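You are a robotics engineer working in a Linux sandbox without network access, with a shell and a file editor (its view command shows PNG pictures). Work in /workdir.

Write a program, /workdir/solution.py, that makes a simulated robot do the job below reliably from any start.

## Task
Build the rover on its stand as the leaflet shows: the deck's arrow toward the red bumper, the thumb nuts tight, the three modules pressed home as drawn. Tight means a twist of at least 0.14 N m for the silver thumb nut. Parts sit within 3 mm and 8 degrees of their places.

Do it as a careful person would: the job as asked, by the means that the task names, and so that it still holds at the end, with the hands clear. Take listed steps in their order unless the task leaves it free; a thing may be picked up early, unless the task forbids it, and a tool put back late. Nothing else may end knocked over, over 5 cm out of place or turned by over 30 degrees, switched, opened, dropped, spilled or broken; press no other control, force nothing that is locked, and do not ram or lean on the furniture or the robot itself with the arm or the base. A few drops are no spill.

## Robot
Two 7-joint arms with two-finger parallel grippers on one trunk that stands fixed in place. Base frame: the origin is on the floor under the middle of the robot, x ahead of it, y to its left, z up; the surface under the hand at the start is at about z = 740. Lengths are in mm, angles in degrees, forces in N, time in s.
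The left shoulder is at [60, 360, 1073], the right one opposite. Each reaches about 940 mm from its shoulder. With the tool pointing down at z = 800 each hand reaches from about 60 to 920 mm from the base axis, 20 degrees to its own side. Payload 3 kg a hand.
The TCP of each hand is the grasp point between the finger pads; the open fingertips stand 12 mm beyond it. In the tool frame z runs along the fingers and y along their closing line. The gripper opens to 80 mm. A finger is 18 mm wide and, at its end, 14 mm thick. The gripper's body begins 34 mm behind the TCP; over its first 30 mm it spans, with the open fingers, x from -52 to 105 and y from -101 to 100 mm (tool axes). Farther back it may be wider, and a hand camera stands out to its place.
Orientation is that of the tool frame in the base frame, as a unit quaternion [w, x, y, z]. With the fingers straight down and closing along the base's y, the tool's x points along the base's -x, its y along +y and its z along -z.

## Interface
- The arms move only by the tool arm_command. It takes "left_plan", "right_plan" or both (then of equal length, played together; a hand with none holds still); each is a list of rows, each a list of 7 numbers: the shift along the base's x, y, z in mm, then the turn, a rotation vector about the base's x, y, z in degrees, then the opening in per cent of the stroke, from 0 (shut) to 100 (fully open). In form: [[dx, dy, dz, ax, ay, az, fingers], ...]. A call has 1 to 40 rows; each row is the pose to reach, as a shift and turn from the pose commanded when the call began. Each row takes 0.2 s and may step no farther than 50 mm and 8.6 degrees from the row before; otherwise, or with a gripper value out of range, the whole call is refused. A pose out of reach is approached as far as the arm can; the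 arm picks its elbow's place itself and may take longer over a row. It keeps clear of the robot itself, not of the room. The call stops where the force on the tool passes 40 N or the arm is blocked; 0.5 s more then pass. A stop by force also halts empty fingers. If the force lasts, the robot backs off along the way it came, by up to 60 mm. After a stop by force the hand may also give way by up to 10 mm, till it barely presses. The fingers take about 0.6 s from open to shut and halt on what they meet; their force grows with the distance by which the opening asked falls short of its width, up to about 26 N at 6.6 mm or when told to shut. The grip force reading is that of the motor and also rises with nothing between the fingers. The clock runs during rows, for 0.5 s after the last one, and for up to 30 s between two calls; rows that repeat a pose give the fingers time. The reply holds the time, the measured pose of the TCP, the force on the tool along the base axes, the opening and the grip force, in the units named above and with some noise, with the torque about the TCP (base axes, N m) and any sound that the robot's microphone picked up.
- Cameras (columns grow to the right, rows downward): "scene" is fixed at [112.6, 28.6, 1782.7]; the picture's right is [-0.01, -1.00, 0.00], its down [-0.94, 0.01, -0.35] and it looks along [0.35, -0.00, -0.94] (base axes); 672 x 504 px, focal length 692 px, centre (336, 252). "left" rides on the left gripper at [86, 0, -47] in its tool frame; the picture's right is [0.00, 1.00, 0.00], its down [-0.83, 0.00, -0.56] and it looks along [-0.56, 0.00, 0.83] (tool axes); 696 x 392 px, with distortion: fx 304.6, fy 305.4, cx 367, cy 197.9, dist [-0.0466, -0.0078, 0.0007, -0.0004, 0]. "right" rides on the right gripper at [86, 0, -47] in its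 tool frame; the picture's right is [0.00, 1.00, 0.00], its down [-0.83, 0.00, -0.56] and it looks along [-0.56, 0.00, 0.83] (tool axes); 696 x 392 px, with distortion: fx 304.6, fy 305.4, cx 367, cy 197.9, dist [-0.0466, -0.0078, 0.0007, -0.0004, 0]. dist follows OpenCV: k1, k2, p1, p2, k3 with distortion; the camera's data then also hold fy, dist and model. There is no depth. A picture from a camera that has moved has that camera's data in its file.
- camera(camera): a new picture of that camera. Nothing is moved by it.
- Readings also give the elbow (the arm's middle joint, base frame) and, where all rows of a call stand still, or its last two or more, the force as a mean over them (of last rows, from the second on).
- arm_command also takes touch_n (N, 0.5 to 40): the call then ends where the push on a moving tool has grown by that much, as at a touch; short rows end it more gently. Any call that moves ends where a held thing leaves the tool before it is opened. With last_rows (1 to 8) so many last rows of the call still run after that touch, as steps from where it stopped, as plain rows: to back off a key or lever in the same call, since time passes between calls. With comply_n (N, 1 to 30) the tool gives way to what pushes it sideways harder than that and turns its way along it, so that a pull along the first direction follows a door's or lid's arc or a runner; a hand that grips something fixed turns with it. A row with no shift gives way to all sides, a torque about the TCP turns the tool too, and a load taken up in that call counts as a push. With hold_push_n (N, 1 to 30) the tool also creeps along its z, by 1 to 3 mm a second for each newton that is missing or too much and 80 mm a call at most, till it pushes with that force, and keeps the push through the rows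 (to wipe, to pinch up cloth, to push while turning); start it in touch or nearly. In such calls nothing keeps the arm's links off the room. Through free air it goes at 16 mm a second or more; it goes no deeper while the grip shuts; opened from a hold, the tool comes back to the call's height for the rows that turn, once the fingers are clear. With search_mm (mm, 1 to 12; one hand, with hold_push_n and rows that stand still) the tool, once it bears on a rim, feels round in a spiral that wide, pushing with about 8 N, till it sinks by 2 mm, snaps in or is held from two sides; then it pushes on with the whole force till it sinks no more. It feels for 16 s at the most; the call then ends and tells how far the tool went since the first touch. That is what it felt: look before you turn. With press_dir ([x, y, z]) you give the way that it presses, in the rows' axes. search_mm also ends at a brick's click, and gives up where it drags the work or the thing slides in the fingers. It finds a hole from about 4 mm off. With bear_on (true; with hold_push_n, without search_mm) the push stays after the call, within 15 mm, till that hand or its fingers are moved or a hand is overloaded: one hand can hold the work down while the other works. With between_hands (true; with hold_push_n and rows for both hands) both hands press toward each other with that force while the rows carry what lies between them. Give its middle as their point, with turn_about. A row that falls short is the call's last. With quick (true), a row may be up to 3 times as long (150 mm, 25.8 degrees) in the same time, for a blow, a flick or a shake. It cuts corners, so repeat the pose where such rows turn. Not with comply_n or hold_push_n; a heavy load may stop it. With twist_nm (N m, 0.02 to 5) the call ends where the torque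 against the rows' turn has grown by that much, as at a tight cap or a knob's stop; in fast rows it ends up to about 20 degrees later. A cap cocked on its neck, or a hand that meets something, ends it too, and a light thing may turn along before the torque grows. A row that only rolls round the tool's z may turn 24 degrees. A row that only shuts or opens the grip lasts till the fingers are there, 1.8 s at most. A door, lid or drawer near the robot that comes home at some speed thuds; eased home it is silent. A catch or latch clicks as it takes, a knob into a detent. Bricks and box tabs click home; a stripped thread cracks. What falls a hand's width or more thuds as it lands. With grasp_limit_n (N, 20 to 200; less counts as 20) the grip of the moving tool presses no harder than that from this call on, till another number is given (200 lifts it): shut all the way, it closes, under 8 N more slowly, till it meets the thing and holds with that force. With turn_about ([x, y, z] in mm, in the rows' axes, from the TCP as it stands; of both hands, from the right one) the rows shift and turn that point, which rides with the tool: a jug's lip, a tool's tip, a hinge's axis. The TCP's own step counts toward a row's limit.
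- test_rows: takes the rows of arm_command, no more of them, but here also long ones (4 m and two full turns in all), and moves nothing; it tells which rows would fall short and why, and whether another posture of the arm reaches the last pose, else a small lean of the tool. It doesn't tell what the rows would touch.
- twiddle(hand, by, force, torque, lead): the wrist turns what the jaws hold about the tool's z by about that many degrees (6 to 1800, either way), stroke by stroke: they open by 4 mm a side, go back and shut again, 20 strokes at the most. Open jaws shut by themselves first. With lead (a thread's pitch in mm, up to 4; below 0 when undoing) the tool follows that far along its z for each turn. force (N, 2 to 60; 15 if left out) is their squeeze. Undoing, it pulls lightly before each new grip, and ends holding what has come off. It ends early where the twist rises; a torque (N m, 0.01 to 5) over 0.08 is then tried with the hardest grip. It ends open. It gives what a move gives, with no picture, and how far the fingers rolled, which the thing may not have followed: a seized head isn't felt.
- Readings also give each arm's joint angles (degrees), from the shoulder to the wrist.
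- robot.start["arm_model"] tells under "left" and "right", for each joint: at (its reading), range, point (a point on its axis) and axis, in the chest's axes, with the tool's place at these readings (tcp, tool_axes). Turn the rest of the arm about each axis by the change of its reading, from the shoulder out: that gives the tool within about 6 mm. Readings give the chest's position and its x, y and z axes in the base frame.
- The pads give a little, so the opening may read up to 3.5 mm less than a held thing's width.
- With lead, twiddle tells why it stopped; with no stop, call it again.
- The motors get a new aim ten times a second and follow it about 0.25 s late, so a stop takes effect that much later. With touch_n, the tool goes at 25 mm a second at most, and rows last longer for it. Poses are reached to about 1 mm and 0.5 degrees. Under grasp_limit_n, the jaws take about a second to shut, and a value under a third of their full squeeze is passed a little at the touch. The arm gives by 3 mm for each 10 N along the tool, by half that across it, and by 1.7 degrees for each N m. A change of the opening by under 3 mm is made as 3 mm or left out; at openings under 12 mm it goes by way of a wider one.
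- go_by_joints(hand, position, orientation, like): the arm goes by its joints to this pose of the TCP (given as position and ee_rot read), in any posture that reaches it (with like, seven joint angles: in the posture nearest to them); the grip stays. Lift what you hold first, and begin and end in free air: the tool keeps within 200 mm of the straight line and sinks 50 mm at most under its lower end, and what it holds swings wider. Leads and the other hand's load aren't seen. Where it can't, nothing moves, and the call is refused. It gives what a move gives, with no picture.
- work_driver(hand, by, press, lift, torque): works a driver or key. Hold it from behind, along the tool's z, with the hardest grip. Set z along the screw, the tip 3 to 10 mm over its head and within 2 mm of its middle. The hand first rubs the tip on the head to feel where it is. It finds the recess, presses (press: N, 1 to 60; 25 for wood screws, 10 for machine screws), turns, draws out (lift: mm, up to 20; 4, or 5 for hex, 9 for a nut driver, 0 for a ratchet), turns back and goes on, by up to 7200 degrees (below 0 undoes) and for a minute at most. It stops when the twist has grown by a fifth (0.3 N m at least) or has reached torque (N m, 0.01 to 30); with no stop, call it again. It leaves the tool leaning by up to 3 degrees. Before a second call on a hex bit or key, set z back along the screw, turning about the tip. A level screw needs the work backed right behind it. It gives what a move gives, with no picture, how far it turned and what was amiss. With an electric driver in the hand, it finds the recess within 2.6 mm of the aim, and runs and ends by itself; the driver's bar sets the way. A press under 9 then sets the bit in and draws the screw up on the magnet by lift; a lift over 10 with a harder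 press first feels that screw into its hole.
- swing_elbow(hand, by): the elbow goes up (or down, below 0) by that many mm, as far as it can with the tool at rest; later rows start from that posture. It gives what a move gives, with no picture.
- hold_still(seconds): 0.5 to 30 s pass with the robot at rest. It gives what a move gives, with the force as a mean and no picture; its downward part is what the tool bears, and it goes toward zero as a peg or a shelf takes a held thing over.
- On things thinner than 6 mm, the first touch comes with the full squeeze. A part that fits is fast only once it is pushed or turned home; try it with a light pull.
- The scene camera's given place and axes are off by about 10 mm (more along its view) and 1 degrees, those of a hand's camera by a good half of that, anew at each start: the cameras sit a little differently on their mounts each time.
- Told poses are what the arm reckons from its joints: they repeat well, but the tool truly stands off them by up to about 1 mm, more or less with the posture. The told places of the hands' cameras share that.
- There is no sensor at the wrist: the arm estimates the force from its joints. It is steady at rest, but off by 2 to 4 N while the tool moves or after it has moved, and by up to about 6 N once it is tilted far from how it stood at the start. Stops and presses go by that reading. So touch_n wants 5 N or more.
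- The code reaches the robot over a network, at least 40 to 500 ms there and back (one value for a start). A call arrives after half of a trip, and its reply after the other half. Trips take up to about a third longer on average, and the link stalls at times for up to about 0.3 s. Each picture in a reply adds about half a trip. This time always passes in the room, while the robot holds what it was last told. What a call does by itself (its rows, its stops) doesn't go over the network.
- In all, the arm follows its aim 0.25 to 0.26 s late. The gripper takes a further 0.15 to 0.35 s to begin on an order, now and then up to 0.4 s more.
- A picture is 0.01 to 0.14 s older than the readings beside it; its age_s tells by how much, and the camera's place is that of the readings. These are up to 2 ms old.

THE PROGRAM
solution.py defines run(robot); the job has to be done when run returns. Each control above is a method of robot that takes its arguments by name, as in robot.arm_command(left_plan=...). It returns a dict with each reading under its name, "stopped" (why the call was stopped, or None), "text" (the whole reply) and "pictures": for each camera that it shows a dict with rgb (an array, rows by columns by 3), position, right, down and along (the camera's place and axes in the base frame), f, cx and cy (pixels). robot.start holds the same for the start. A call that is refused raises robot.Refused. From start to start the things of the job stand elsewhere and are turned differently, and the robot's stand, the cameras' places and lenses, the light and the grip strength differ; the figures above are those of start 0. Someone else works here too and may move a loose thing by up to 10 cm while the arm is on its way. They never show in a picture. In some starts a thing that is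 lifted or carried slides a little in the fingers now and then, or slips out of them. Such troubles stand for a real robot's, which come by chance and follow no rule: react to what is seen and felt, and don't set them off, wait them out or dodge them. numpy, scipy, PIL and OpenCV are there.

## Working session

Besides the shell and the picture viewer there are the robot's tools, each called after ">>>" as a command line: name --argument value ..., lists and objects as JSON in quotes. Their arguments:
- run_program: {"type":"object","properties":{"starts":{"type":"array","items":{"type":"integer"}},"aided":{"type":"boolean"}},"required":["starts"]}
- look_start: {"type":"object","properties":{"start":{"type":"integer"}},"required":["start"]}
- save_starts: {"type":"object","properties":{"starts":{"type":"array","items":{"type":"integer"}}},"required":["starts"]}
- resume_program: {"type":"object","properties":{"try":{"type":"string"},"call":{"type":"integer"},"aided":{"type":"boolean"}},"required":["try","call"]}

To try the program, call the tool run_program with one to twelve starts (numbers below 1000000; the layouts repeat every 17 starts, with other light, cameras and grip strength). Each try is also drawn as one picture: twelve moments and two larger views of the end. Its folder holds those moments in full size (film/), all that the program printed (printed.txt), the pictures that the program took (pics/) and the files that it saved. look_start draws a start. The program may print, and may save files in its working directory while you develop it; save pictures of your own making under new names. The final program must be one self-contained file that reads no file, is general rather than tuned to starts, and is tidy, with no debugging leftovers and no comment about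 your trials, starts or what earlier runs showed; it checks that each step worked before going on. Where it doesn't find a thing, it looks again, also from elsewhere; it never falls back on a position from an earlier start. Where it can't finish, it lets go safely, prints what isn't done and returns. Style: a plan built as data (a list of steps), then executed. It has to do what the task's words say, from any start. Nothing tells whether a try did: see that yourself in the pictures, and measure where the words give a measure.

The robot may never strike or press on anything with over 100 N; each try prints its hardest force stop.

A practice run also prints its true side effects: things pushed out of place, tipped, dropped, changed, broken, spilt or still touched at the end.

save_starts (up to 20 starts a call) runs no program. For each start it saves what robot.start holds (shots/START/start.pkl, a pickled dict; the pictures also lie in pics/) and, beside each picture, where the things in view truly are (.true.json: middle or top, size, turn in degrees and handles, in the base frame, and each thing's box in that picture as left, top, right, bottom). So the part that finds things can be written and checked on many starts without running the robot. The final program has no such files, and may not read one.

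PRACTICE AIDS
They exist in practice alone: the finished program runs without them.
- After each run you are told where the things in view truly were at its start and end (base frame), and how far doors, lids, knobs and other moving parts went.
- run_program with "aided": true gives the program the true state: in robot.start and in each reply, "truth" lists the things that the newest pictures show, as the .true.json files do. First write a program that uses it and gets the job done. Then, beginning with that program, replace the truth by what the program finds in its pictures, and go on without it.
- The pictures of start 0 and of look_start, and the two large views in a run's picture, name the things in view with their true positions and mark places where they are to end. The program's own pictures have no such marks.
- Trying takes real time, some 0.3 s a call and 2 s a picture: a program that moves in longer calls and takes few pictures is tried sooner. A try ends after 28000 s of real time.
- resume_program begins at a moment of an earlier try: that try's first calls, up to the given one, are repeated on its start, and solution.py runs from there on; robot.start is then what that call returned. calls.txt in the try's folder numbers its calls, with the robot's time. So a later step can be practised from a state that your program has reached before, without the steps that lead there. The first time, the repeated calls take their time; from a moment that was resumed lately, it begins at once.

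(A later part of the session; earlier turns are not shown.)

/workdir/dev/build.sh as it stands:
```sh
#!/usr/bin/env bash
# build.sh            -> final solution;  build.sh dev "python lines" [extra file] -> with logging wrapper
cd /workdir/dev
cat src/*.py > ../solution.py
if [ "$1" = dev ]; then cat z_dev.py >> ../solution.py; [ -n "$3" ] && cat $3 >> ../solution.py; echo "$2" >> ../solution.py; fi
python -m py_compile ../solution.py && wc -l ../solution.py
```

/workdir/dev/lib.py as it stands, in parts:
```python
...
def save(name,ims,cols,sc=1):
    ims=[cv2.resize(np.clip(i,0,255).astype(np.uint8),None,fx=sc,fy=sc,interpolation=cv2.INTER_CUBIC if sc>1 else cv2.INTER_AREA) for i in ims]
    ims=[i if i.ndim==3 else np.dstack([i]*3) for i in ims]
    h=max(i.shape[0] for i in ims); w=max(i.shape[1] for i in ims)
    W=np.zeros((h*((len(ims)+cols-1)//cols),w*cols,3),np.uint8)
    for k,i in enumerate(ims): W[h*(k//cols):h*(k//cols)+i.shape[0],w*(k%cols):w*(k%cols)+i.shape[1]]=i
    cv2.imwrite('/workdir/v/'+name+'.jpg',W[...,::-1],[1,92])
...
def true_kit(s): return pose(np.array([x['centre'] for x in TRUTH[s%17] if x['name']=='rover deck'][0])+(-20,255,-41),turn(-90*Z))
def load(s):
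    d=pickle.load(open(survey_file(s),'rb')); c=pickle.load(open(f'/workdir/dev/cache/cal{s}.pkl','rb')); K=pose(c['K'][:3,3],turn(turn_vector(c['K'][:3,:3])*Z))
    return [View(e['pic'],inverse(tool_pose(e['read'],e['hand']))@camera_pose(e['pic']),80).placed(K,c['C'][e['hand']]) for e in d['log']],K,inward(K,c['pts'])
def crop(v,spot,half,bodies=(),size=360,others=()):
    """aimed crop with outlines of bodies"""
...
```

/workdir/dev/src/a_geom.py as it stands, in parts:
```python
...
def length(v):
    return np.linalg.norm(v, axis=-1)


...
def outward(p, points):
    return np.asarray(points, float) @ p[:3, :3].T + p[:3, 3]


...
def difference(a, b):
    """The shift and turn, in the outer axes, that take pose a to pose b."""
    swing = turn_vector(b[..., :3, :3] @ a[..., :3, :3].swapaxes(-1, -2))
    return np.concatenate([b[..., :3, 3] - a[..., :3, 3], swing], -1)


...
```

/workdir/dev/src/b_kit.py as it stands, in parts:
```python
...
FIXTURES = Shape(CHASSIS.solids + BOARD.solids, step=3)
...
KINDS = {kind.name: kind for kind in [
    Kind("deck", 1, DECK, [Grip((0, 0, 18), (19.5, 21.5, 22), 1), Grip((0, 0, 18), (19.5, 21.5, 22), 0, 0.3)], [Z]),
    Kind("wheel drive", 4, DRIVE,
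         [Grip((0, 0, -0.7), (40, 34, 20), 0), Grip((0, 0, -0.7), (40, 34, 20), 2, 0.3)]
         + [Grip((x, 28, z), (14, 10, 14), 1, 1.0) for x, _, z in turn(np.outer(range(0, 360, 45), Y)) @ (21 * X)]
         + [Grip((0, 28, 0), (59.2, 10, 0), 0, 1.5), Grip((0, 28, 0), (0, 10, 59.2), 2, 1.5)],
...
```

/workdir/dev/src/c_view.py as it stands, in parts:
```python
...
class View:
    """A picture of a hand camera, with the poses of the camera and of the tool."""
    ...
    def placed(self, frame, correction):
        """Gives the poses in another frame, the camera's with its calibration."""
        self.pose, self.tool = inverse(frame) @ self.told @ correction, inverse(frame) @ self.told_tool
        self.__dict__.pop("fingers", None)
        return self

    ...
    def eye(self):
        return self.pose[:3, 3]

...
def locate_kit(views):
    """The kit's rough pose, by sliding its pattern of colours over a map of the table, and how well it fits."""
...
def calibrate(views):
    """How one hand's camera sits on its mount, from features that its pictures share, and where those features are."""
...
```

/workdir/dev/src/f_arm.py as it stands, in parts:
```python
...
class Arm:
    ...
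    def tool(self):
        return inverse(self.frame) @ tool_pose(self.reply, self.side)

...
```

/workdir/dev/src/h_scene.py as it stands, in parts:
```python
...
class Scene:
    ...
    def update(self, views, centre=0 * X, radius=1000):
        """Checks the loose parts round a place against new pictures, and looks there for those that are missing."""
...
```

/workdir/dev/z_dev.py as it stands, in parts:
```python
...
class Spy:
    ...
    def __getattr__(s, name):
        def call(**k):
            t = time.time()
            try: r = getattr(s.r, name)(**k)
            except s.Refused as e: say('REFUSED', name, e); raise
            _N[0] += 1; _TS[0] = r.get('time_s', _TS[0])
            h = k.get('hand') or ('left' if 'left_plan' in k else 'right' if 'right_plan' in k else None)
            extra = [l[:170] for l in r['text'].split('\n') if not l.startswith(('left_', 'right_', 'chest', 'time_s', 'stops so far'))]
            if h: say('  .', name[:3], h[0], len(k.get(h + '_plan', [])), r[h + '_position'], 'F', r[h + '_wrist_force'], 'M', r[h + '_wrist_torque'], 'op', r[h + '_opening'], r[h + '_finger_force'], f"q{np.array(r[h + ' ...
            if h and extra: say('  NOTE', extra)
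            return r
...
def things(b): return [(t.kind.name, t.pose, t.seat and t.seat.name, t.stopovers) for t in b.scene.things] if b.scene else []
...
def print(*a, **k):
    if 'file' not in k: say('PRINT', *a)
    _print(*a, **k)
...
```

```bash
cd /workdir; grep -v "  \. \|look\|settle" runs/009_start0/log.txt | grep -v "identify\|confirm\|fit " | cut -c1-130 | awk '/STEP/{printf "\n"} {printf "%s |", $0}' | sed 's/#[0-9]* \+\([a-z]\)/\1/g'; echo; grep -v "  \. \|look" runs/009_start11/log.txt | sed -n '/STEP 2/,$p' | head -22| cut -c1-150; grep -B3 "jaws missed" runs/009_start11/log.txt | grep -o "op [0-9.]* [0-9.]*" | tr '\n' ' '
```

```text
#0 STEP 0 find the kit sim 0 real 0 cpu 1 |
#80 STEP 1 find the parts sim 119 real 108 cpu 24 |
#80 STEP 2 make room round the chassis sim 119 real 108 cpu 24 |#80 TAKE thumb nut (37.0,-58.1,14.0 t2) left c1.7 w21 op35/35 9/7 -> (-70.0,-175.0,14.1 t0) |#84   NOTE ["left joints allow a turn about the tool's z of: [240.0, -140.0]"] |#85   NOTE ["left joints allow a turn about the tool's z of: [240.0, -150.0]"] |#87   NOTE ["left joints allow a turn about the tool's z of: [120.0, -280.0]"] |refind 0.2 0.5 -0.3 -1.8 0.4 0.0 |#90   NOTE ["left joints allow a turn about the tool's z of: [120.0, -280.0]"] |#91   NOTE ["left joints allow a turn about the tool's z of: [120.0, -280.0]"] |#92   NOTE ["left joints allow a turn about the tool's z of: [120.0, -280.0]"] |#93   NOTE ["left joints allow a turn about the tool's z of: [120.0, -280.0]"] |#94   NOTE ["left joints allow a turn about the tool's z of: [120.0, -280.0]"] |#95   NOTE ["left joints allow a turn about the tool's z of: [120.0, -280.0]"] |#96   NOTE ["left joints allow a turn about the tool's z of: [120.0, -280.0]"] |#98   NOTE ["left joints allow a turn about the tool's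 z of: [80.0, -350.0]"] |held -0.4 -0.1 0.6 0.3 -1.1 0.0 |#101   NOTE ["left joints allow a turn about the tool's z of: [80.0, -350.0]"] |#102   NOTE ["left joints allow a turn about the tool's z of: [80.0, -350.0]"] |#103   NOTE ["left joints allow a turn about the tool's z of: [80.0, -340.0]"] |#103 TAKE controller (110.0,-75.1,17.4 t1) right c2.2 w53 op67/67 8/8 -> (-10.6,-164.0,17.3 t0) |#108   NOTE ["right joints allow a turn about the tool's z of: [40.0, -360.0]"] |#110   NOTE ["right joints allow a turn about the tool's z of: [130.0, -290.0]"] |refind 0.2 -0.2 0.5 -2.7 0.1 -0.1 |#113   NOTE ["right joints allow a turn about the tool's z of: [130.0, -290.0]"] |#114   NOTE ["right joints allow a turn about the tool's z of: [140.0, -290.0]"] |#115   NOTE ["right joints allow a turn about the tool's z of: [140.0, -290.0]"] |#116   NOTE ["right joints allow a turn about the tool's z of: [130.0, -290.0]"] |#117   NOTE ["right joints allow a turn about the tool's z of: [130.0, -290.0]"] |#119   NOTE ["right joints allow a turn about the tool's z of: [250.0, -170.0]"] |held -0.7 0.7 0.2 -0.0 -2.9 -0.0 |#122   NOTE ["right joints allow a turn about the tool's z of: [250.0, -170.0]"] |#123   NOTE ["right joints allow a turn about the tool's z of: [250.0, -170.0]"] |#124   NOTE ["right joints allow a turn about the tool's z of: [250.0, -170.0]"] |
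#124 STEP 3 place the rear left wheel drive sim 232 real 211 cpu 35 |#124 TAKE wheel drive (-256.8,-135.6,23.8 t26) right c2.1 w10 op24/24 26/0 -> (-84.0,26.0,52.7 t0) |#128   NOTE ["right joints allow a turn about the tool's z of: [210.0, -170.0]"] |refind -0.3 -1.5 1.8 -1.1 -0.4 -0.2 |#132   NOTE ["right joints allow a turn about the tool's z of: [120.0, -260.0]"] |#133   NOTE ["right joints allow a turn about the tool's z of: [120.0, -260.0]"] |#134   NOTE ["right joints allow a turn about the tool's z of: [120.0, -260.0]"] |#135   NOTE ["right joints allow a turn about the tool's z of: [120.0, -260.0]"] |#136   NOTE ["right joints allow a turn about the tool's z of: [120.0, -260.0]"] |#138   NOTE ["right joints allow a turn about the tool's z of: [200.0, -180.0]"] |held -0.1 0.2 0.4 -0.4 -0.2 -0.0 |seat -0.4 -0.7 0.0 -0.0 0.0 0.0 |#141   NOTE ["right joints allow a turn about the tool's z of: [200.0, -180.0]"] |#142   NOTE ["right joints allow a turn about the tool's z of: [200.0, -180.0]"] |#143   NOTE ["right joints allow a turn about the tool's z of: [200.0, -180.0]"] |#144   NOTE ["right joints allow a turn about the tool's z of: [200.0, -180.0]"] |#145   NOTE ["right joints allow a turn about the tool's z of: [200.0, -180.0]"] |#146   NOTE ["right joints allow a turn about the tool's z of: [200.0, -180.0]"] |sink 6.0 lag 0.3 part (-84.5,25.2,54.7 t0) F [ 1.4 -0.5 -0.7] |#147   NOTE ["right joints allow a turn about the tool's z of: [200.0, -180.0]"] |sink 3.0 lag 1.8 part (-84.3,25.3,53.6 t0) F [ 1.1 -1.4  2.7] |#148   NOTE ["right joints allow a turn about the tool's z of: [200.0, -180.0]"] |#149   NOTE ["right joints allow a turn about the tool's z of: [200.0, -180.0]"] |
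#151 STEP 4 place the front left wheel drive sim 276 real 262 cpu 38 |#151 TAKE wheel drive (-366.7,-7.5,24.2 t26) left c1.7 w40 op54/49 34/7 -> (84.0,26.0,52.7 t0) |#156   NOTE ["left joints allow a turn about the tool's z of: [90.0, -290.0]"] |#157   NOTE ["left joints allow a turn about the tool's z of: [90.0, -290.0]"] |#159   NOTE ["left joints allow a turn about the tool's z of: [80.0, -310.0]"] |refind -0.2 -0.0 0.3 -0.0 1.0 -0.4 |#162   NOTE ["left joints allow a turn about the tool's z of: [80.0, -310.0]"] |#163   NOTE ["left joints allow a turn about the tool's z of: [80.0, -320.0]"] |#164   NOTE ["left joints allow a turn about the tool's z of: [80.0, -320.0]"] |#165   NOTE ["left joints allow a turn about the tool's z of: [80.0, -320.0]"] |#166   NOTE ["left joints allow a turn about the tool's z of: [80.0, -320.0]"] |#167   NOTE ["left joints allow a turn about the tool's z of: [80.0, -320.0]"] |#168   NOTE ["left joints allow a turn about the tool's z of: [50.0, -320.0]"] |#170   NOTE ["left joints allow a turn about the tool's z of: [280.0, -90.0]"] |held 0.0 -0.1 0.4 -0.0 0.1 0.0 |seat 0.0 0.6 -0.0 -0.0 -0.0 0.0 |#173   NOTE ["left joints allow a turn about the tool's z of: [280.0, -90.0]"] |#174   NOTE ["left joints allow a turn about the tool's z of: [280.0, -90.0]"] |sink 6.0 lag -0.3 part (84.1,26.5,54.8 t0) F [ 3.2  0.  -0.1] |#175   NOTE ["left joints allow a turn about the tool's z of: [280.0, -90.0]"] |sink 3.1 lag 0.5 part (84.1,26.6,52.2 t0) F [ 2.7 -0.8  0.4] |#176   NOTE ["left joints allow a turn about the tool's z of: [280.0, -90.0]"] |#177   NOTE ["left joints allow a turn about the tool's z of: [280.0, -90.0]"] |
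#179 STEP 5 place the rear right wheel drive sim 330 real 321 cpu 41 |#179 TAKE wheel drive (-213.4,106.6,17.5 t36) left c1.9 w10 op24/24 36/0 -> (-84.0,-26.0,52.7 t0) |#180   NOTE ["left joints allow a turn about the tool's z of: [280.0, -90.0]"] |#182   NOTE ["left joints allow a turn about the tool's z of: [290.0, -100.0]"] |#185   NOTE ["left joints allow a turn about the tool's z of: [290.0, -100.0]"] |#186   NOTE ["left joints allow a turn about the tool's z of: [290.0, -100.0]"] |#188   NOTE ["left joints allow a turn about the tool's z of: [210.0, -170.0]"] |refind -0.0 -0.2 0.8 0.9 -0.9 0.9 |#191   NOTE ["left joints allow a turn about the tool's z of: [210.0, -170.0]"] |#192   NOTE ["left joints allow a turn about the tool's z of: [210.0, -170.0]"] |#193   NOTE ["left joints allow a turn about the tool's z of: [210.0, -170.0]"] |#194   NOTE ["left joints allow a turn about the tool's z of: [210.0, -170.0]"] |#195   NOTE ["left joints allow a turn about the tool's z of: [210.0, -170.0]"] |#197   NOTE ["left joints allow a turn about the tool's z of: [190.0, -210.0]"] |held 0.0 0.1 0.2 -0.1 0.1 0.1 |seat -0.5 0.5 -0.0 -0.0 -0.0 -0.0 |#200   NOTE ["left joints allow a turn about the tool's z of: [190.0, -210.0]"] |#201   NOTE ["left joints allow a turn about the tool's z of: [190.0, -210.0]"] |#202   NOTE ["left joints allow a turn about the tool's z of: [190.0, -210.0]"] |#203   NOTE ["left joints allow a turn about the tool's z of: [190.0, -210.0]"] |#204   NOTE ["left joints allow a turn about the tool's z of: [190.0, -210.0]"] |#205   NOTE ["left joints allow a turn about the tool's z of: [190.0, -210.0]"] |sink 6.0 lag 0.2 part (-84.6,-25.6,54.8 t0) F [ 1.8 -1.7 -1.7] |#206   NOTE ["left joints allow a turn about the tool's z of: [190.0, -210.0]"] |sink 3.1 lag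 0.8 part (-84.6,-25.6,52.5 t0) F [ 1.7 -1.6  0.5] |#207   NOTE ["left joints allow a turn about the tool's z of: [190.0, -210.0]"] |#208   NOTE ["left joints allow a turn about the tool's z of: [190.0, -210.0]"] |
#210 STEP 6 place the front right wheel drive sim 379 real 371 cpu 42 |#210 TAKE wheel drive (-347.7,-101.1,24.0 t26) left c1.5 w40 op54/49 34/7 -> (84.0,-26.0,52.7 t0) |#214   NOTE ["left joints allow a turn about the tool's z of: [240.0, -90.0]"] |refind -0.1 0.5 -0.4 1.4 1.3 -0.7 |#218   NOTE ["left joints allow a turn about the tool's z of: [230.0, -170.0]"] |#219   NOTE ["left joints allow a turn about the tool's z of: [230.0, -170.0]"] |#220   NOTE ["left joints allow a turn about the tool's z of: [230.0, -170.0]"] |#221   NOTE ["left joints allow a turn about the tool's z of: [230.0, -170.0]"] |#222   NOTE ["left joints allow a turn about the tool's z of: [230.0, -170.0]"] |#223   NOTE ["left joints allow a turn about the tool's z of: [230.0, -170.0]"] |#224   NOTE ["left joints allow a turn about the tool's z of: [230.0, -170.0]"] |#225   NOTE ["left joints allow a turn about the tool's z of: [230.0, -170.0]"] |#226   NOTE ["left joints allow a turn about the tool's z of: [200.0, -130.0]"] |#228   NOTE ["left joints allow a turn about the tool's z of: [280.0, -90.0]"] |held -0.6 -0.0 -0.5 -0.3 0.1 0.1 |seat 0.2 -0.1 -0.0 0.0 0.0 -0.0 |#231   NOTE ["left joints allow a turn about the tool's z of: [280.0, -90.0]"] |#232   NOTE ["left joints allow a turn about the tool's z of: [280.0, -90.0]"] |#233   NOTE ["left joints allow a turn about the tool's z of: [280.0, -90.0]"] |#234   NOTE ["left joints allow a turn about the tool's z of: [280.0, -90.0]"] |#235   NOTE ["left joints allow a turn about the tool's z of: [280.0, -90.0]"] |#236   NOTE ["left joints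 allow a turn about the tool's z of: [280.0, -90.0]"] |sink 6.0 lag 2.8 part (84.3,-25.2,57.0 t0) F [2.4 0.1 3.2] |#237   NOTE ["left joints allow a turn about the tool's z of: [280.0, -90.0]"] |#238   NOTE ["left joints allow a turn about the tool's z of: [280.0, -90.0]"] |#239   NOTE ["left joints allow a turn about the tool's z of: [280.0, -90.0]"] |#240   NOTE ["left joints allow a turn about the tool's z of: [280.0, -90.0]"] |#241   NOTE ["left joints allow a turn about the tool's z of: [280.0, -90.0]"] |#242   NOTE ["left joints allow a turn about the tool's z of: [280.0, -90.0]"] |sink 6.0 lag 1.6 part (83.4,-25.9,56.3 t0) F [ 3.7 -1.5  2.4] |#243   NOTE ["left joints allow a turn about the tool's z of: [280.0, -90.0]"] |sink 4.6 lag 0.4 part (83.4,-25.8,52.1 t0) F [ 1.1 -0.7  6.5] |#244   NOTE ["left joints allow a turn about the tool's z of: [280.0, -90.0]"] |#245   NOTE ["left joints allow a turn about the tool's z of: [280.0, -90.0]"] |
#247 STEP 7 place the battery sim 435 real 429 cpu 44 |#247 TAKE battery (-92.5,-90.4,16.6 t0) left c1.6 w70 op80/80 8/8 -> (0.0,0.0,51.5 t0) |#248   NOTE ["left joints allow a turn about the tool's z of: [280.0, -90.0]"] |#252   NOTE ["left joints allow a turn about the tool's z of: [210.0, -190.0]"] |#254   NOTE ["left joints allow a turn about the tool's z of: [100.0, -320.0]"] |refind -0.2 0.2 -0.1 0.6 -0.2 0.1 |#257   NOTE ["left joints allow a turn about the tool's z of: [100.0, -320.0]"] |#258   NOTE ["left joints allow a turn about the tool's z of: [100.0, -320.0]"] |#259   NOTE ["left joints allow a turn about the tool's z of: [100.0, -320.0]"] |#260   NOTE ["left joints allow a turn about the tool's z of: [100.0, -320.0]"] |#261   NOTE ["left joints allow a turn about the tool's z of: [90.0, -320.0]"] |#263   NOTE ["left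 joints allow a turn about the tool's z of: [190.0, -190.0]"] |held -0.1 -0.1 -0.7 -0.1 -0.6 0.1 |seat -0.1 0.5 -0.0 -0.0 -0.0 -0.0 |#266   NOTE ["left joints allow a turn about the tool's z of: [190.0, -190.0]"] |#267   NOTE ["left joints allow a turn about the tool's z of: [190.0, -190.0]"] |#268   NOTE ["left joints allow a turn about the tool's z of: [190.0, -190.0]"] |#269   NOTE ["left joints allow a turn about the tool's z of: [190.0, -190.0]"] |#270   NOTE ["left joints allow a turn about the tool's z of: [190.0, -190.0]"] |#271   NOTE ["left joints allow a turn about the tool's z of: [190.0, -190.0]"] |sink 6.0 lag -0.3 part (-0.7,0.4,54.0 t0) F [ 1.4  0.1 -0.1] |#272   NOTE ["left joints allow a turn about the tool's z of: [190.0, -190.0]"] |sink 3.5 lag 2.1 part (-0.1,0.5,52.6 t0) F [ 1.3 -0.3  4.5] |#273   NOTE ["left joints allow a turn about the tool's z of: [190.0, -190.0]"] |#274   NOTE ["left joints allow a turn about the tool's z of: [180.0, -190.0]"] |
#276 STEP 8 place the rear left spacer sim 484 real 485 cpu 45 |#276 TAKE spacer (174.8,-80.4,19.9 t1) right c0.2 w12 op26/26 1/0 -> (-40.0,36.0,55.0 t0) |#281   NOTE ["right joints allow a turn about the tool's z of: [50.0, -350.0]"] |refind -0.2 0.0 0.7 0.5 0.5 -0.0 |#285   NOTE ["right joints allow a turn about the tool's z of: [180.0, -240.0]"] |#286   NOTE ["right joints allow a turn about the tool's z of: [190.0, -240.0]"] |#287   NOTE ["right joints allow a turn about the tool's z of: [190.0, -240.0]"] |#288   NOTE ["right joints allow a turn about the tool's z of: [180.0, -240.0]"] |#289   NOTE ["right joints allow a turn about the tool's z of: [140.0, -190.0]"] |#291   NOTE ["right joints allow a turn about the tool's z of: [190.0, -200.0]"] |held -0.0 0.0 0.1 0.0 -0.1 0.0 |seat -0.4 -0.2 0.0 -0.0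 0.0 -0.0 |#294   NOTE ["right joints allow a turn about the tool's z of: [190.0, -200.0]"] |#295   NOTE ["right joints allow a turn about the tool's z of: [190.0, -200.0]"] |sink 6.0 lag -0.3 part (-40.6,35.5,88.9 t0) F [ 0.3 -1.7  0.4] |#296   NOTE ["right joints allow a turn about the tool's z of: [190.0, -200.0]"] |sink 34.9 lag 0.5 part (-40.4,36.0,54.5 t0) F [ 0.3 -1.6  0.5] |#297   NOTE ["right joints allow a turn about the tool's z of: [190.0, -200.0]"] |#298   NOTE ["right joints allow a turn about the tool's z of: [190.0, -200.0]"] |
#300 STEP 9 place the front left spacer sim 528 real 535 cpu 46 |#300 TAKE spacer (64.3,-186.6,19.8 t177) right c0.1 w12 op26/26 6/7 -> (40.0,36.0,55.0 t0) |#301   NOTE ["right joints allow a turn about the tool's z of: [190.0, -200.0]"] |#303   NOTE ["right joints allow a turn about the tool's z of: [200.0, -120.0]"] |refind -0.6 -0.8 0.2 -2.3 1.5 -0.0 |#309   NOTE ["right joints allow a turn about the tool's z of: [140.0, -280.0]"] |#310   NOTE ["right joints allow a turn about the tool's z of: [140.0, -280.0]"] |#311   NOTE ["right joints allow a turn about the tool's z of: [140.0, -280.0]"] |#312   NOTE ["right joints allow a turn about the tool's z of: [140.0, -280.0]"] |#313   NOTE ["right joints allow a turn about the tool's z of: [90.0, -230.0]"] |#315   NOTE ["right joints allow a turn about the tool's z of: [220.0, -180.0]"] |held -1.0 0.3 0.6 0.3 -1.7 0.0 |seat -0.9 -0.7 0.0 0.0 -0.0 -0.0 |#318   NOTE ["right joints allow a turn about the tool's z of: [210.0, -180.0]"] |#319   NOTE ["right joints allow a turn about the tool's z of: [210.0, -180.0]"] |#320   NOTE ["right joints allow a turn about the tool's z of: [210.0, -180.0]"] |#321   NOTE ["right joints allow a turn about the tool's z of: [210.0, -180.0]"] |#322   NOTE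 ["right joints allow a turn about the tool's z of: [210.0, -180.0]"] |sink 6.0 lag 0.4 part (39.0,34.9,89.7 t0) F [ 0.4 -0.9  0.5] |#323   NOTE ["right joints allow a turn about the tool's z of: [210.0, -180.0]"] |sink 35.7 lag -0.7 part (39.3,35.6,53.3 t0) F [ 0.4 -1.7  2.4] |#324   NOTE ["right joints allow a turn about the tool's z of: [210.0, -180.0]"] |#325   NOTE ["right joints allow a turn about the tool's z of: [210.0, -180.0]"] |
#327 STEP 10 place the rear right spacer sim 575 real 589 cpu 49 |#327 TAKE spacer (68.3,69.8,20.1 t6) right c2.1 w12 op26/26 24/30 -> (-40.0,-36.0,68.0 t0) |#328   NOTE ["right joints allow a turn about the tool's z of: [210.0, -180.0]"] |#333   NOTE ["right joints allow a turn about the tool's z of: [120.0, -240.0]"] |refind 0.7 -0.0 1.0 -5.8 -2.1 -0.0 |#336   NOTE ["right joints allow a turn about the tool's z of: [120.0, -240.0]"] |#337   NOTE ["right joints allow a turn about the tool's z of: [120.0, -250.0]"] |#338   NOTE ["right joints allow a turn about the tool's z of: [120.0, -250.0]"] |#339   NOTE ["right joints allow a turn about the tool's z of: [120.0, -250.0]"] |#340   NOTE ["right joints allow a turn about the tool's z of: [120.0, -250.0]"] |#342   NOTE ["right joints allow a turn about the tool's z of: [80.0, -310.0]"] |held 0.0 0.3 1.1 -0.0 -0.1 -0.0 |seat 0.2 0.2 0.0 -0.0 0.0 -0.0 |#345   NOTE ["right joints allow a turn about the tool's z of: [80.0, -310.0]"] |#346   NOTE ["right joints allow a turn about the tool's z of: [80.0, -310.0]"] |sink 6.0 lag -0.7 part (-39.8,-35.6,88.6 t0) F [-0.6  0.1 -0.4] |#347   NOTE ["right joints allow a turn about the tool's z of: [80.0, -310.0]"] |sink 21.6 lag 0.5 part (-40.2,-35.4,67.5 t0) F [-0.5 -1.2  0.6] |#348   NOTE ["right joints allow a turn about the tool's z of: [80.0,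 -310.0]"] |#349   NOTE ["right joints allow a turn about the tool's z of: [80.0, -310.0]"] |
#351 STEP 11 place the front right spacer sim 617 real 627 cpu 50 |#351 TAKE spacer (350.4,134.8,11.8 t0) right c0.0 w12 op26/26 0/0 -> (40.0,-36.0,55.0 t0) |#352   NOTE ["right joints allow a turn about the tool's z of: [70.0, -310.0]"] |#354   NOTE ["right joints allow a turn about the tool's z of: [150.0, -230.0]"] |refind -0.3 -0.1 0.2 -0.2 0.2 0.0 |#360   NOTE ["right joints allow a turn about the tool's z of: [260.0, -130.0]"] |#361   NOTE ["right joints allow a turn about the tool's z of: [260.0, -130.0]"] |#362   NOTE ["right joints allow a turn about the tool's z of: [260.0, -130.0]"] |#363   NOTE ["right joints allow a turn about the tool's z of: [260.0, -130.0]"] |#364   NOTE ["right joints allow a turn about the tool's z of: [260.0, -130.0]"] |#366   NOTE ["right joints allow a turn about the tool's z of: [200.0, -200.0]"] |held 0.3 0.1 -0.7 -0.2 4.8 0.0 |seat -0.3 -0.8 -0.0 0.0 0.0 -0.0 |#369   NOTE ["right joints allow a turn about the tool's z of: [210.0, -200.0]"] |held -0.0 0.1 -0.1 0.0 -0.0 -0.0 |seat -0.4 -0.5 0.0 0.0 0.0 -0.0 |#372   NOTE ["right joints allow a turn about the tool's z of: [210.0, -200.0]"] |#373   NOTE ["right joints allow a turn about the tool's z of: [210.0, -200.0]"] |#374   NOTE ["right joints allow a turn about the tool's z of: [210.0, -200.0]"] |#375   NOTE ["right joints allow a turn about the tool's z of: [210.0, -200.0]"] |#376   NOTE ["right joints allow a turn about the tool's z of: [210.0, -200.0]"] |#377   NOTE ["right joints allow a turn about the tool's z of: [210.0, -200.0]"] |sink 6.0 lag -0.3 part (40.0,-36.8,88.6 t1) F [ 0.1 -2.  -1.1] |#378   NOTE ["right joints allow a turn about the tool's z of: [210.0, -200.0]"] |sink 34.6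 lag 1.0 part (39.2,-36.5,55.0 t1) F [-0.4 -0.9  3.8] |#379   NOTE ["right joints allow a turn about the tool's z of: [210.0, -200.0]"] |#380   NOTE ["right joints allow a turn about the tool's z of: [210.0, -200.0]"] |
#382 STEP 12 place the deck sim 667 real 679 cpu 52 |#382 TAKE deck (254.8,19.9,23.0 t0) right c0.0 w22 op36/36 0/0 -> (0.0,0.0,69.0 t0) |#383   NOTE ["right joints allow a turn about the tool's z of: [210.0, -200.0]"] |#387   NOTE ["right joints allow a turn about the tool's z of: [150.0, -250.0]"] |#389   NOTE ["right joints allow a turn about the tool's z of: [240.0, -160.0]"] |refind -0.2 -0.3 0.2 0.1 0.0 -0.1 |#392   NOTE ["right joints allow a turn about the tool's z of: [250.0, -160.0]"] |#393   NOTE ["right joints allow a turn about the tool's z of: [250.0, -160.0]"] |#394   NOTE ["right joints allow a turn about the tool's z of: [250.0, -160.0]"] |#395   NOTE ["right joints allow a turn about the tool's z of: [250.0, -160.0]"] |#396   NOTE ["right joints allow a turn about the tool's z of: [240.0, -130.0]"] |#398   NOTE ["right joints allow a turn about the tool's z of: [210.0, -190.0]"] |held -0.0 0.4 -0.3 -0.1 0.2 0.1 |seat 0.0 0.0 0.0 0.0 0.0 0.0 |#401   NOTE ["right joints allow a turn about the tool's z of: [220.0, -190.0]"] |#402   NOTE ["right joints allow a turn about the tool's z of: [220.0, -190.0]"] |sink 6.0 lag -0.2 part (0.0,0.0,80.2 t0) F [ 0.2 -1.1 -0.2] |#403   NOTE ["right joints allow a turn about the tool's z of: [220.0, -190.0]"] |sink 12.2 lag 1.1 part (-0.1,0.3,69.1 t0) F [-0.9  0.1  3.5] |#404   NOTE ["right joints allow a turn about the tool's z of: [220.0, -190.0]"] |#405   NOTE ["right joints allow a turn about the tool's z of: [210.0, -180.0]"] |
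#407 STEP 13 place the rear left thumb nut sim 708 real 721 cpu 53 |#407 TAKE thumb nut (69.1,-131.5,13.9 t4) right c0.4 w21 op35/35 3/8 -> (-40.0,36.0,79.0 t0) |#408   NOTE ["right joints allow a turn about the tool's z of: [210.0, -180.0]"] |#410   NOTE ["right joints allow a turn about the tool's z of: [40.0, -360.0]"] |refind -0.3 0.3 -0.0 3.8 1.7 0.0 |#416   NOTE ["right joints allow a turn about the tool's z of: [160.0, -280.0]"] |#417   NOTE ["right joints allow a turn about the tool's z of: [160.0, -280.0]"] |#418   NOTE ["right joints allow a turn about the tool's z of: [160.0, -280.0]"] |#419   NOTE ["right joints allow a turn about the tool's z of: [160.0, -280.0]"] |#420   NOTE ["right joints allow a turn about the tool's z of: [100.0, -230.0]"] |#422   NOTE ["right joints allow a turn about the tool's z of: [310.0, -70.0]"] |held -0.0 0.3 -0.3 0.0 0.2 -0.0 |seat 0.3 0.6 -0.0 -0.0 0.0 0.0 |#425   NOTE ["right joints allow a turn about the tool's z of: [310.0, -70.0]"] |#426   NOTE ["right joints allow a turn about the tool's z of: [310.0, -70.0]"] |#427   NOTE ["right joints allow a turn about the tool's z of: [310.0, -70.0]"] |#428   NOTE ["right joints allow a turn about the tool's z of: [310.0, -70.0]"] |#429   NOTE ["right joints allow a turn about the tool's z of: [310.0, -70.0]"] |#430   NOTE ["right joints allow a turn about the tool's z of: [310.0, -70.0]"] |sink 6.0 lag 0.0 part (-39.7,36.1,83.1 t0) F [-0.5 -1.3  0.5] |#431   NOTE ["right joints allow a turn about the tool's z of: [310.0, -70.0]"] |sink 5.1 lag 1.7 part (-39.8,36.3,79.7 t0) F [-2.7 -2.   5.3] |#432   NOTE ["right joints allow a turn about the tool's z of: [310.0, -70.0]"] |#433   NOTE ["right joints allow a turn about the tool's z of: [310.0, -70.0]"] |#435 END sim 758 real 781 cpu 54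 mem 308 |
#90 STEP 2 make room round the chassis sim 144 real 135 cpu 35
#90 TAKE range sensor (210.1,-64.9,14.8 t91) right c9.5 w46 op65/60 1/0 -> (136.6,-152.9,14.0 t90)
#94   NOTE ["right joints allow a turn about the tool's z of: [190.0, -150.0]"]
#97   confirm range sensor 1.66/0.60 -0.4 0.4 0.1 0.3 0.4 0.2
#97   identify [207.8 -68.1  17.9] range sensor 1.79/0.59 (210.0,-64.1,15.5 t88)
#97  refind -0.1 0.8 0.7 2.8 -2.0 0.2
#98   NOTE ["right joints allow a turn about the tool's z of: [120.0, -300.0]"]
#98   settle True 1 -0.1 -0.4 0.1 -0.0 -0.1 -0.2
#99   NOTE ["right joints allow a turn about the tool's z of: [120.0, -310.0]"]
#99   settle True 1 -0.1 -0.0 -0.2 -0.0 -0.1 -0.2
#100   NOTE ["right joints allow a turn about the tool's z of: [120.0, -310.0]"]
#101   NOTE ["right joints allow a turn about the tool's z of: [120.0, -310.0]"]
#102   NOTE ["right joints allow a turn about the tool's z of: [120.0, -300.0]"]
#102 PRINT make room round the chassis: the jaws missed the range sensor
#102 TAKE range sensor (209.5,-63.8,15.5 t88) right c7.8 w46 op60/60 2/0 -> (148.7,-158.8,14.0 t90)
#106   NOTE ["right joints allow a turn about the tool's z of: [180.0, -230.0]"]
#109   confirm range sensor 1.14/0.42 -0.0 -0.7 -1.1 0.1 -2.0 -6.0
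#109   identify [207.9 -67.6  18.3] range sensor 1.63/0.60 (209.4,-64.6,14.6 t90)
#109  refind -0.1 -0.8 -0.8 -3.2 -2.6 167.3
#109 PRINT make room round the chassis: the range sensor lies otherwise than it seemed
#109 TAKE range sensor (209.4,-64.6,14.6 t90) right c8.7 w46 op65/60 1/0 -> (148.1,-168.5,14.0 t90)
#113   NOTE ["right joints allow a turn about the tool's z of: [250.0, -150.0]"]
op 65.5 0.0 op 65.5 0.1 op 65.5 0.1 
```

```bash
cd /workdir/dev && sed -i "s/'time_s', 'stops so far'))\]/'time_s', 'stops so far', 'left joints allow', 'right joints allow'))]/" z_dev.py && sed -i '/joints allow/d' ../runs/009*/log.txt && cat >> lib.py <<'E'
def rundir(r): return glob.glob(f'/workdir/runs/*{r.split("/")[0]}_start{r.split("/")[1]}')[0]
def getview(r,n):
    d=pickle.load(open(f'{rundir(r)}/views/{n}.pkl','rb')); v=View.__new__(View); v.__dict__.update(d['view']); v.rgb=cv2.imdecode(d['png'],1); v.d=d
    v.things=[(t[0],v.tool@d['held'] if d['load'] is not None and k==d['load'] else t[1]) for k,t in enumerate(d['things'])]
    return v
def viewnums(r): return sorted(int(os.path.basename(f)[:-4]) for f in glob.glob(rundir(r)+'/views/*.pkl'))
E
cat > vw.py <<'E'
# vw.py size cols  run/start:call[,call..][:x,y,z,half | :load,half]
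from lib import *
size=int(sys.argv[1]); ims=[]
for a in sys.argv[3:]:
    a=a.split(':')
    for n in a[1].split(','):
        v=getview(a[0],min(viewnums(a[0]),key=lambda k:abs(k-int(n)))); B=[(KINDS[k].shape,p) for k,p in v.things]
        if len(a)<3: ims.append(cv2.resize(v.rgb,(size,size*392//696),interpolation=cv2.INTER_AREA)); continue
        w=a[2].split(','); c=outward(v.things[v.d['load']][1],B[v.d['load']][0].middle) if w[0]=='load' else np.array(w[:3],float)
        ims.append(crop(v,c,float(w[-1]),[] if len(a)>3 else [b for b in B if length(b[1][:3,3]-c)<120]+[(FIXTURES,np.eye(4))],size))
        cv2.putText(ims[-1],n,(3,14),0,.5,(0,255,0))
save('a',ims,int(sys.argv[2]))
E
grep "look\|op 4\|op 3\|op 5" ../runs/009_start11/log.txt | tail -n +27 | cut -c1-20,75-130 | head -8;  python vw.py 300 4 9/11:93,97,105,109:212,-62,15,40
```

```text
#84   look
#87   look
#90   look
#93   look
#97   look
#100   . arm r 2 [444, 0.0] op 48.4 42.2 q[29, 21, -4, 149, -2, 8, 49] 3.0s
#105   look
#109   look
```

View /workdir/v/a.jpg

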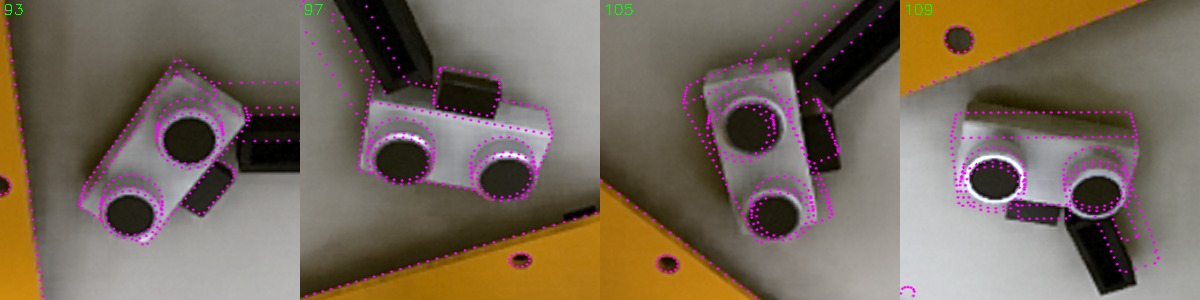

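```bash
cd /workdir && grep "fit find_kit" runs/009_start*/log.txt | cut -c5-; grep -A3 "^#99 *\. " runs/009_start11/log.txt | cut -c1-150; grep -B3 "jaws missed" runs/009_start11/log.txt | grep -o "op [0-9.]* [0-9.]*" | tr '\n' ' '; grep "confirm\|fit [sl]" runs/009_start0/log.txt | awk '{if($2=="confirm") printf "\n%s %s ", $3, ($4 ~ /\//)?$4:$5; else printf "%s ", $4}'; grep -c NOTE runs/009*/log.txt; cd dev; python - <<'E'
from lib import *
for r in ('9/0','9/11'):
    v=getview(r,viewnums(r)[-1]); print(r,difference(true_kit(int(r[2:])),v.d['frame']))
    for n in (viewnums(r)[0],viewnums(r)[1]): print(getview(r,n).told_tool[:3,3])
vs=[getview('9/11',n).placed(np.eye(4),np.eye(4)) for n in viewnums('9/11')[:2]]; K,sc=locate_kit(vs); print(difference(true_kit(11),K),sc)
for side in ('left','right'):
    vs=[v for n in viewnums('9/11')[2:26] for v in [getview('9/11',n)] if v.d['side']==side]; print(len(vs),difference(np.eye(4),calibrate(vs)[0]))
E
```

```text
/009_start0/log.txt:#6   fit find_kit 0.52 1.7 -3.3 0.0 -0.0 -0.0 -0.4
/009_start0/log.txt:#80   fit find_kit 0.78 1.5 -2.6 1.1 0.0 0.0 0.4
/009_start0/log.txt:#80   fit find_kit 0.78 -0.0 -0.0 0.0 0.0 0.0 0.0
/009_start0/log.txt:#80   fit find_kit 0.74 -0.1 -0.1 -0.0 -0.0 -0.0 -0.0
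/009_start11/log.txt:#6   fit find_kit 0.45 1.7 3.2 0.0 -0.0 -0.0 0.3
/009_start11/log.txt:#80   fit find_kit 0.12 -0.2 -1.1 0.1 -0.0 -0.0 -0.1
/009_start11/log.txt:#80   fit find_kit 0.13 0.0 -0.2 0.1 -0.0 -0.0 -0.0
/009_start11/log.txt:#80   fit find_kit 0.72 -8.5 -6.8 0.0 0.0 0.0 -0.3
#99   . arm r 5 [448.6, -186.2, 764.5] F [-0.9, 1.0, -0.2] M [-0.16, -0.04, 0.01] op 65.0 0.1 q[29, 21, -4, 149, -2, 8, 49] 1.1s
#99   settle True 1 -0.1 -0.0 -0.2 -0.0 -0.1 -0.2
#100   . arm r 2 [448.7, -186.2, 764.5] F [-0.8, 0.9, -0.2] M [-0.16, -0.04, 0.0] op 48.4 42.2 q[29, 21, -4, 149, -2, 8, 49] 3.0s
#101   . arm r 2 [448.7, -186.2, 764.5] F [-0.8, 1.0, -0.3] M [-0.16, -0.03, 0.01] op 65.5 0.2 q[29, 21, -4, 149, -2, 8, 49] 1.8s
op 48.4 42.2 op 65.5 0.2 op 65.5 0.0 op 48.4 42.0 op 65.5 0.1 op 65.5 0.1 op 48.4 42.1 op 65.5 0.0 op 65.5 0.1 
deck 1.88/0.74 
thumb 0.64/0.86 0.85 0.96 
controller 1.39/0.76 0.51 0.62 
wheel 1.24/0.77 0.64 0.66 0.73 
wheel 0.89/0.65 0.56 0.61 0.60 
wheel 1.41/0.84 0.68 0.68 0.77 
wheel 1.63/0.75 0.53 0.67 0.71 
battery 1.34/0.79 0.83 0.84 0.65 
spacer 0.76/0.86 0.74 0.77 0.64 
spacer 0.81/0.77 0.55 0.67 0.70 
spacer 0.67/0.89 0.85 0.53 0.68 
spacer 0.95/0.91 0.59 0.85 0.55 0.84 0.82 0.50 
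deck 1.91/0.73 0.74 0.69 0.00 
thumb 0.77/0.85 0.89 0.92 0.57 runs/009_start0/log.txt:0
runs/009_start11/log.txt:0
9/0 [ 0.1   0.81  1.08  0.   -0.    0.06]
[ 520.23  219.73 1120.46]
[ 519.9  -219.87 1120.38]
9/11 [ 5.92 -9.47  0.17 -0.    0.    0.22]
[ 519.55  219.78 1119.65]
[ 520.22 -219.84 1120.49]
[ 4. -8.  0.  0.  0.  0.] 1.5329732
12 [ 6.88 -5.48 -7.81 -0.02  0.35  0.29]
12 [-1.11  6.4  -1.98  0.    0.34  0.3 ]
```

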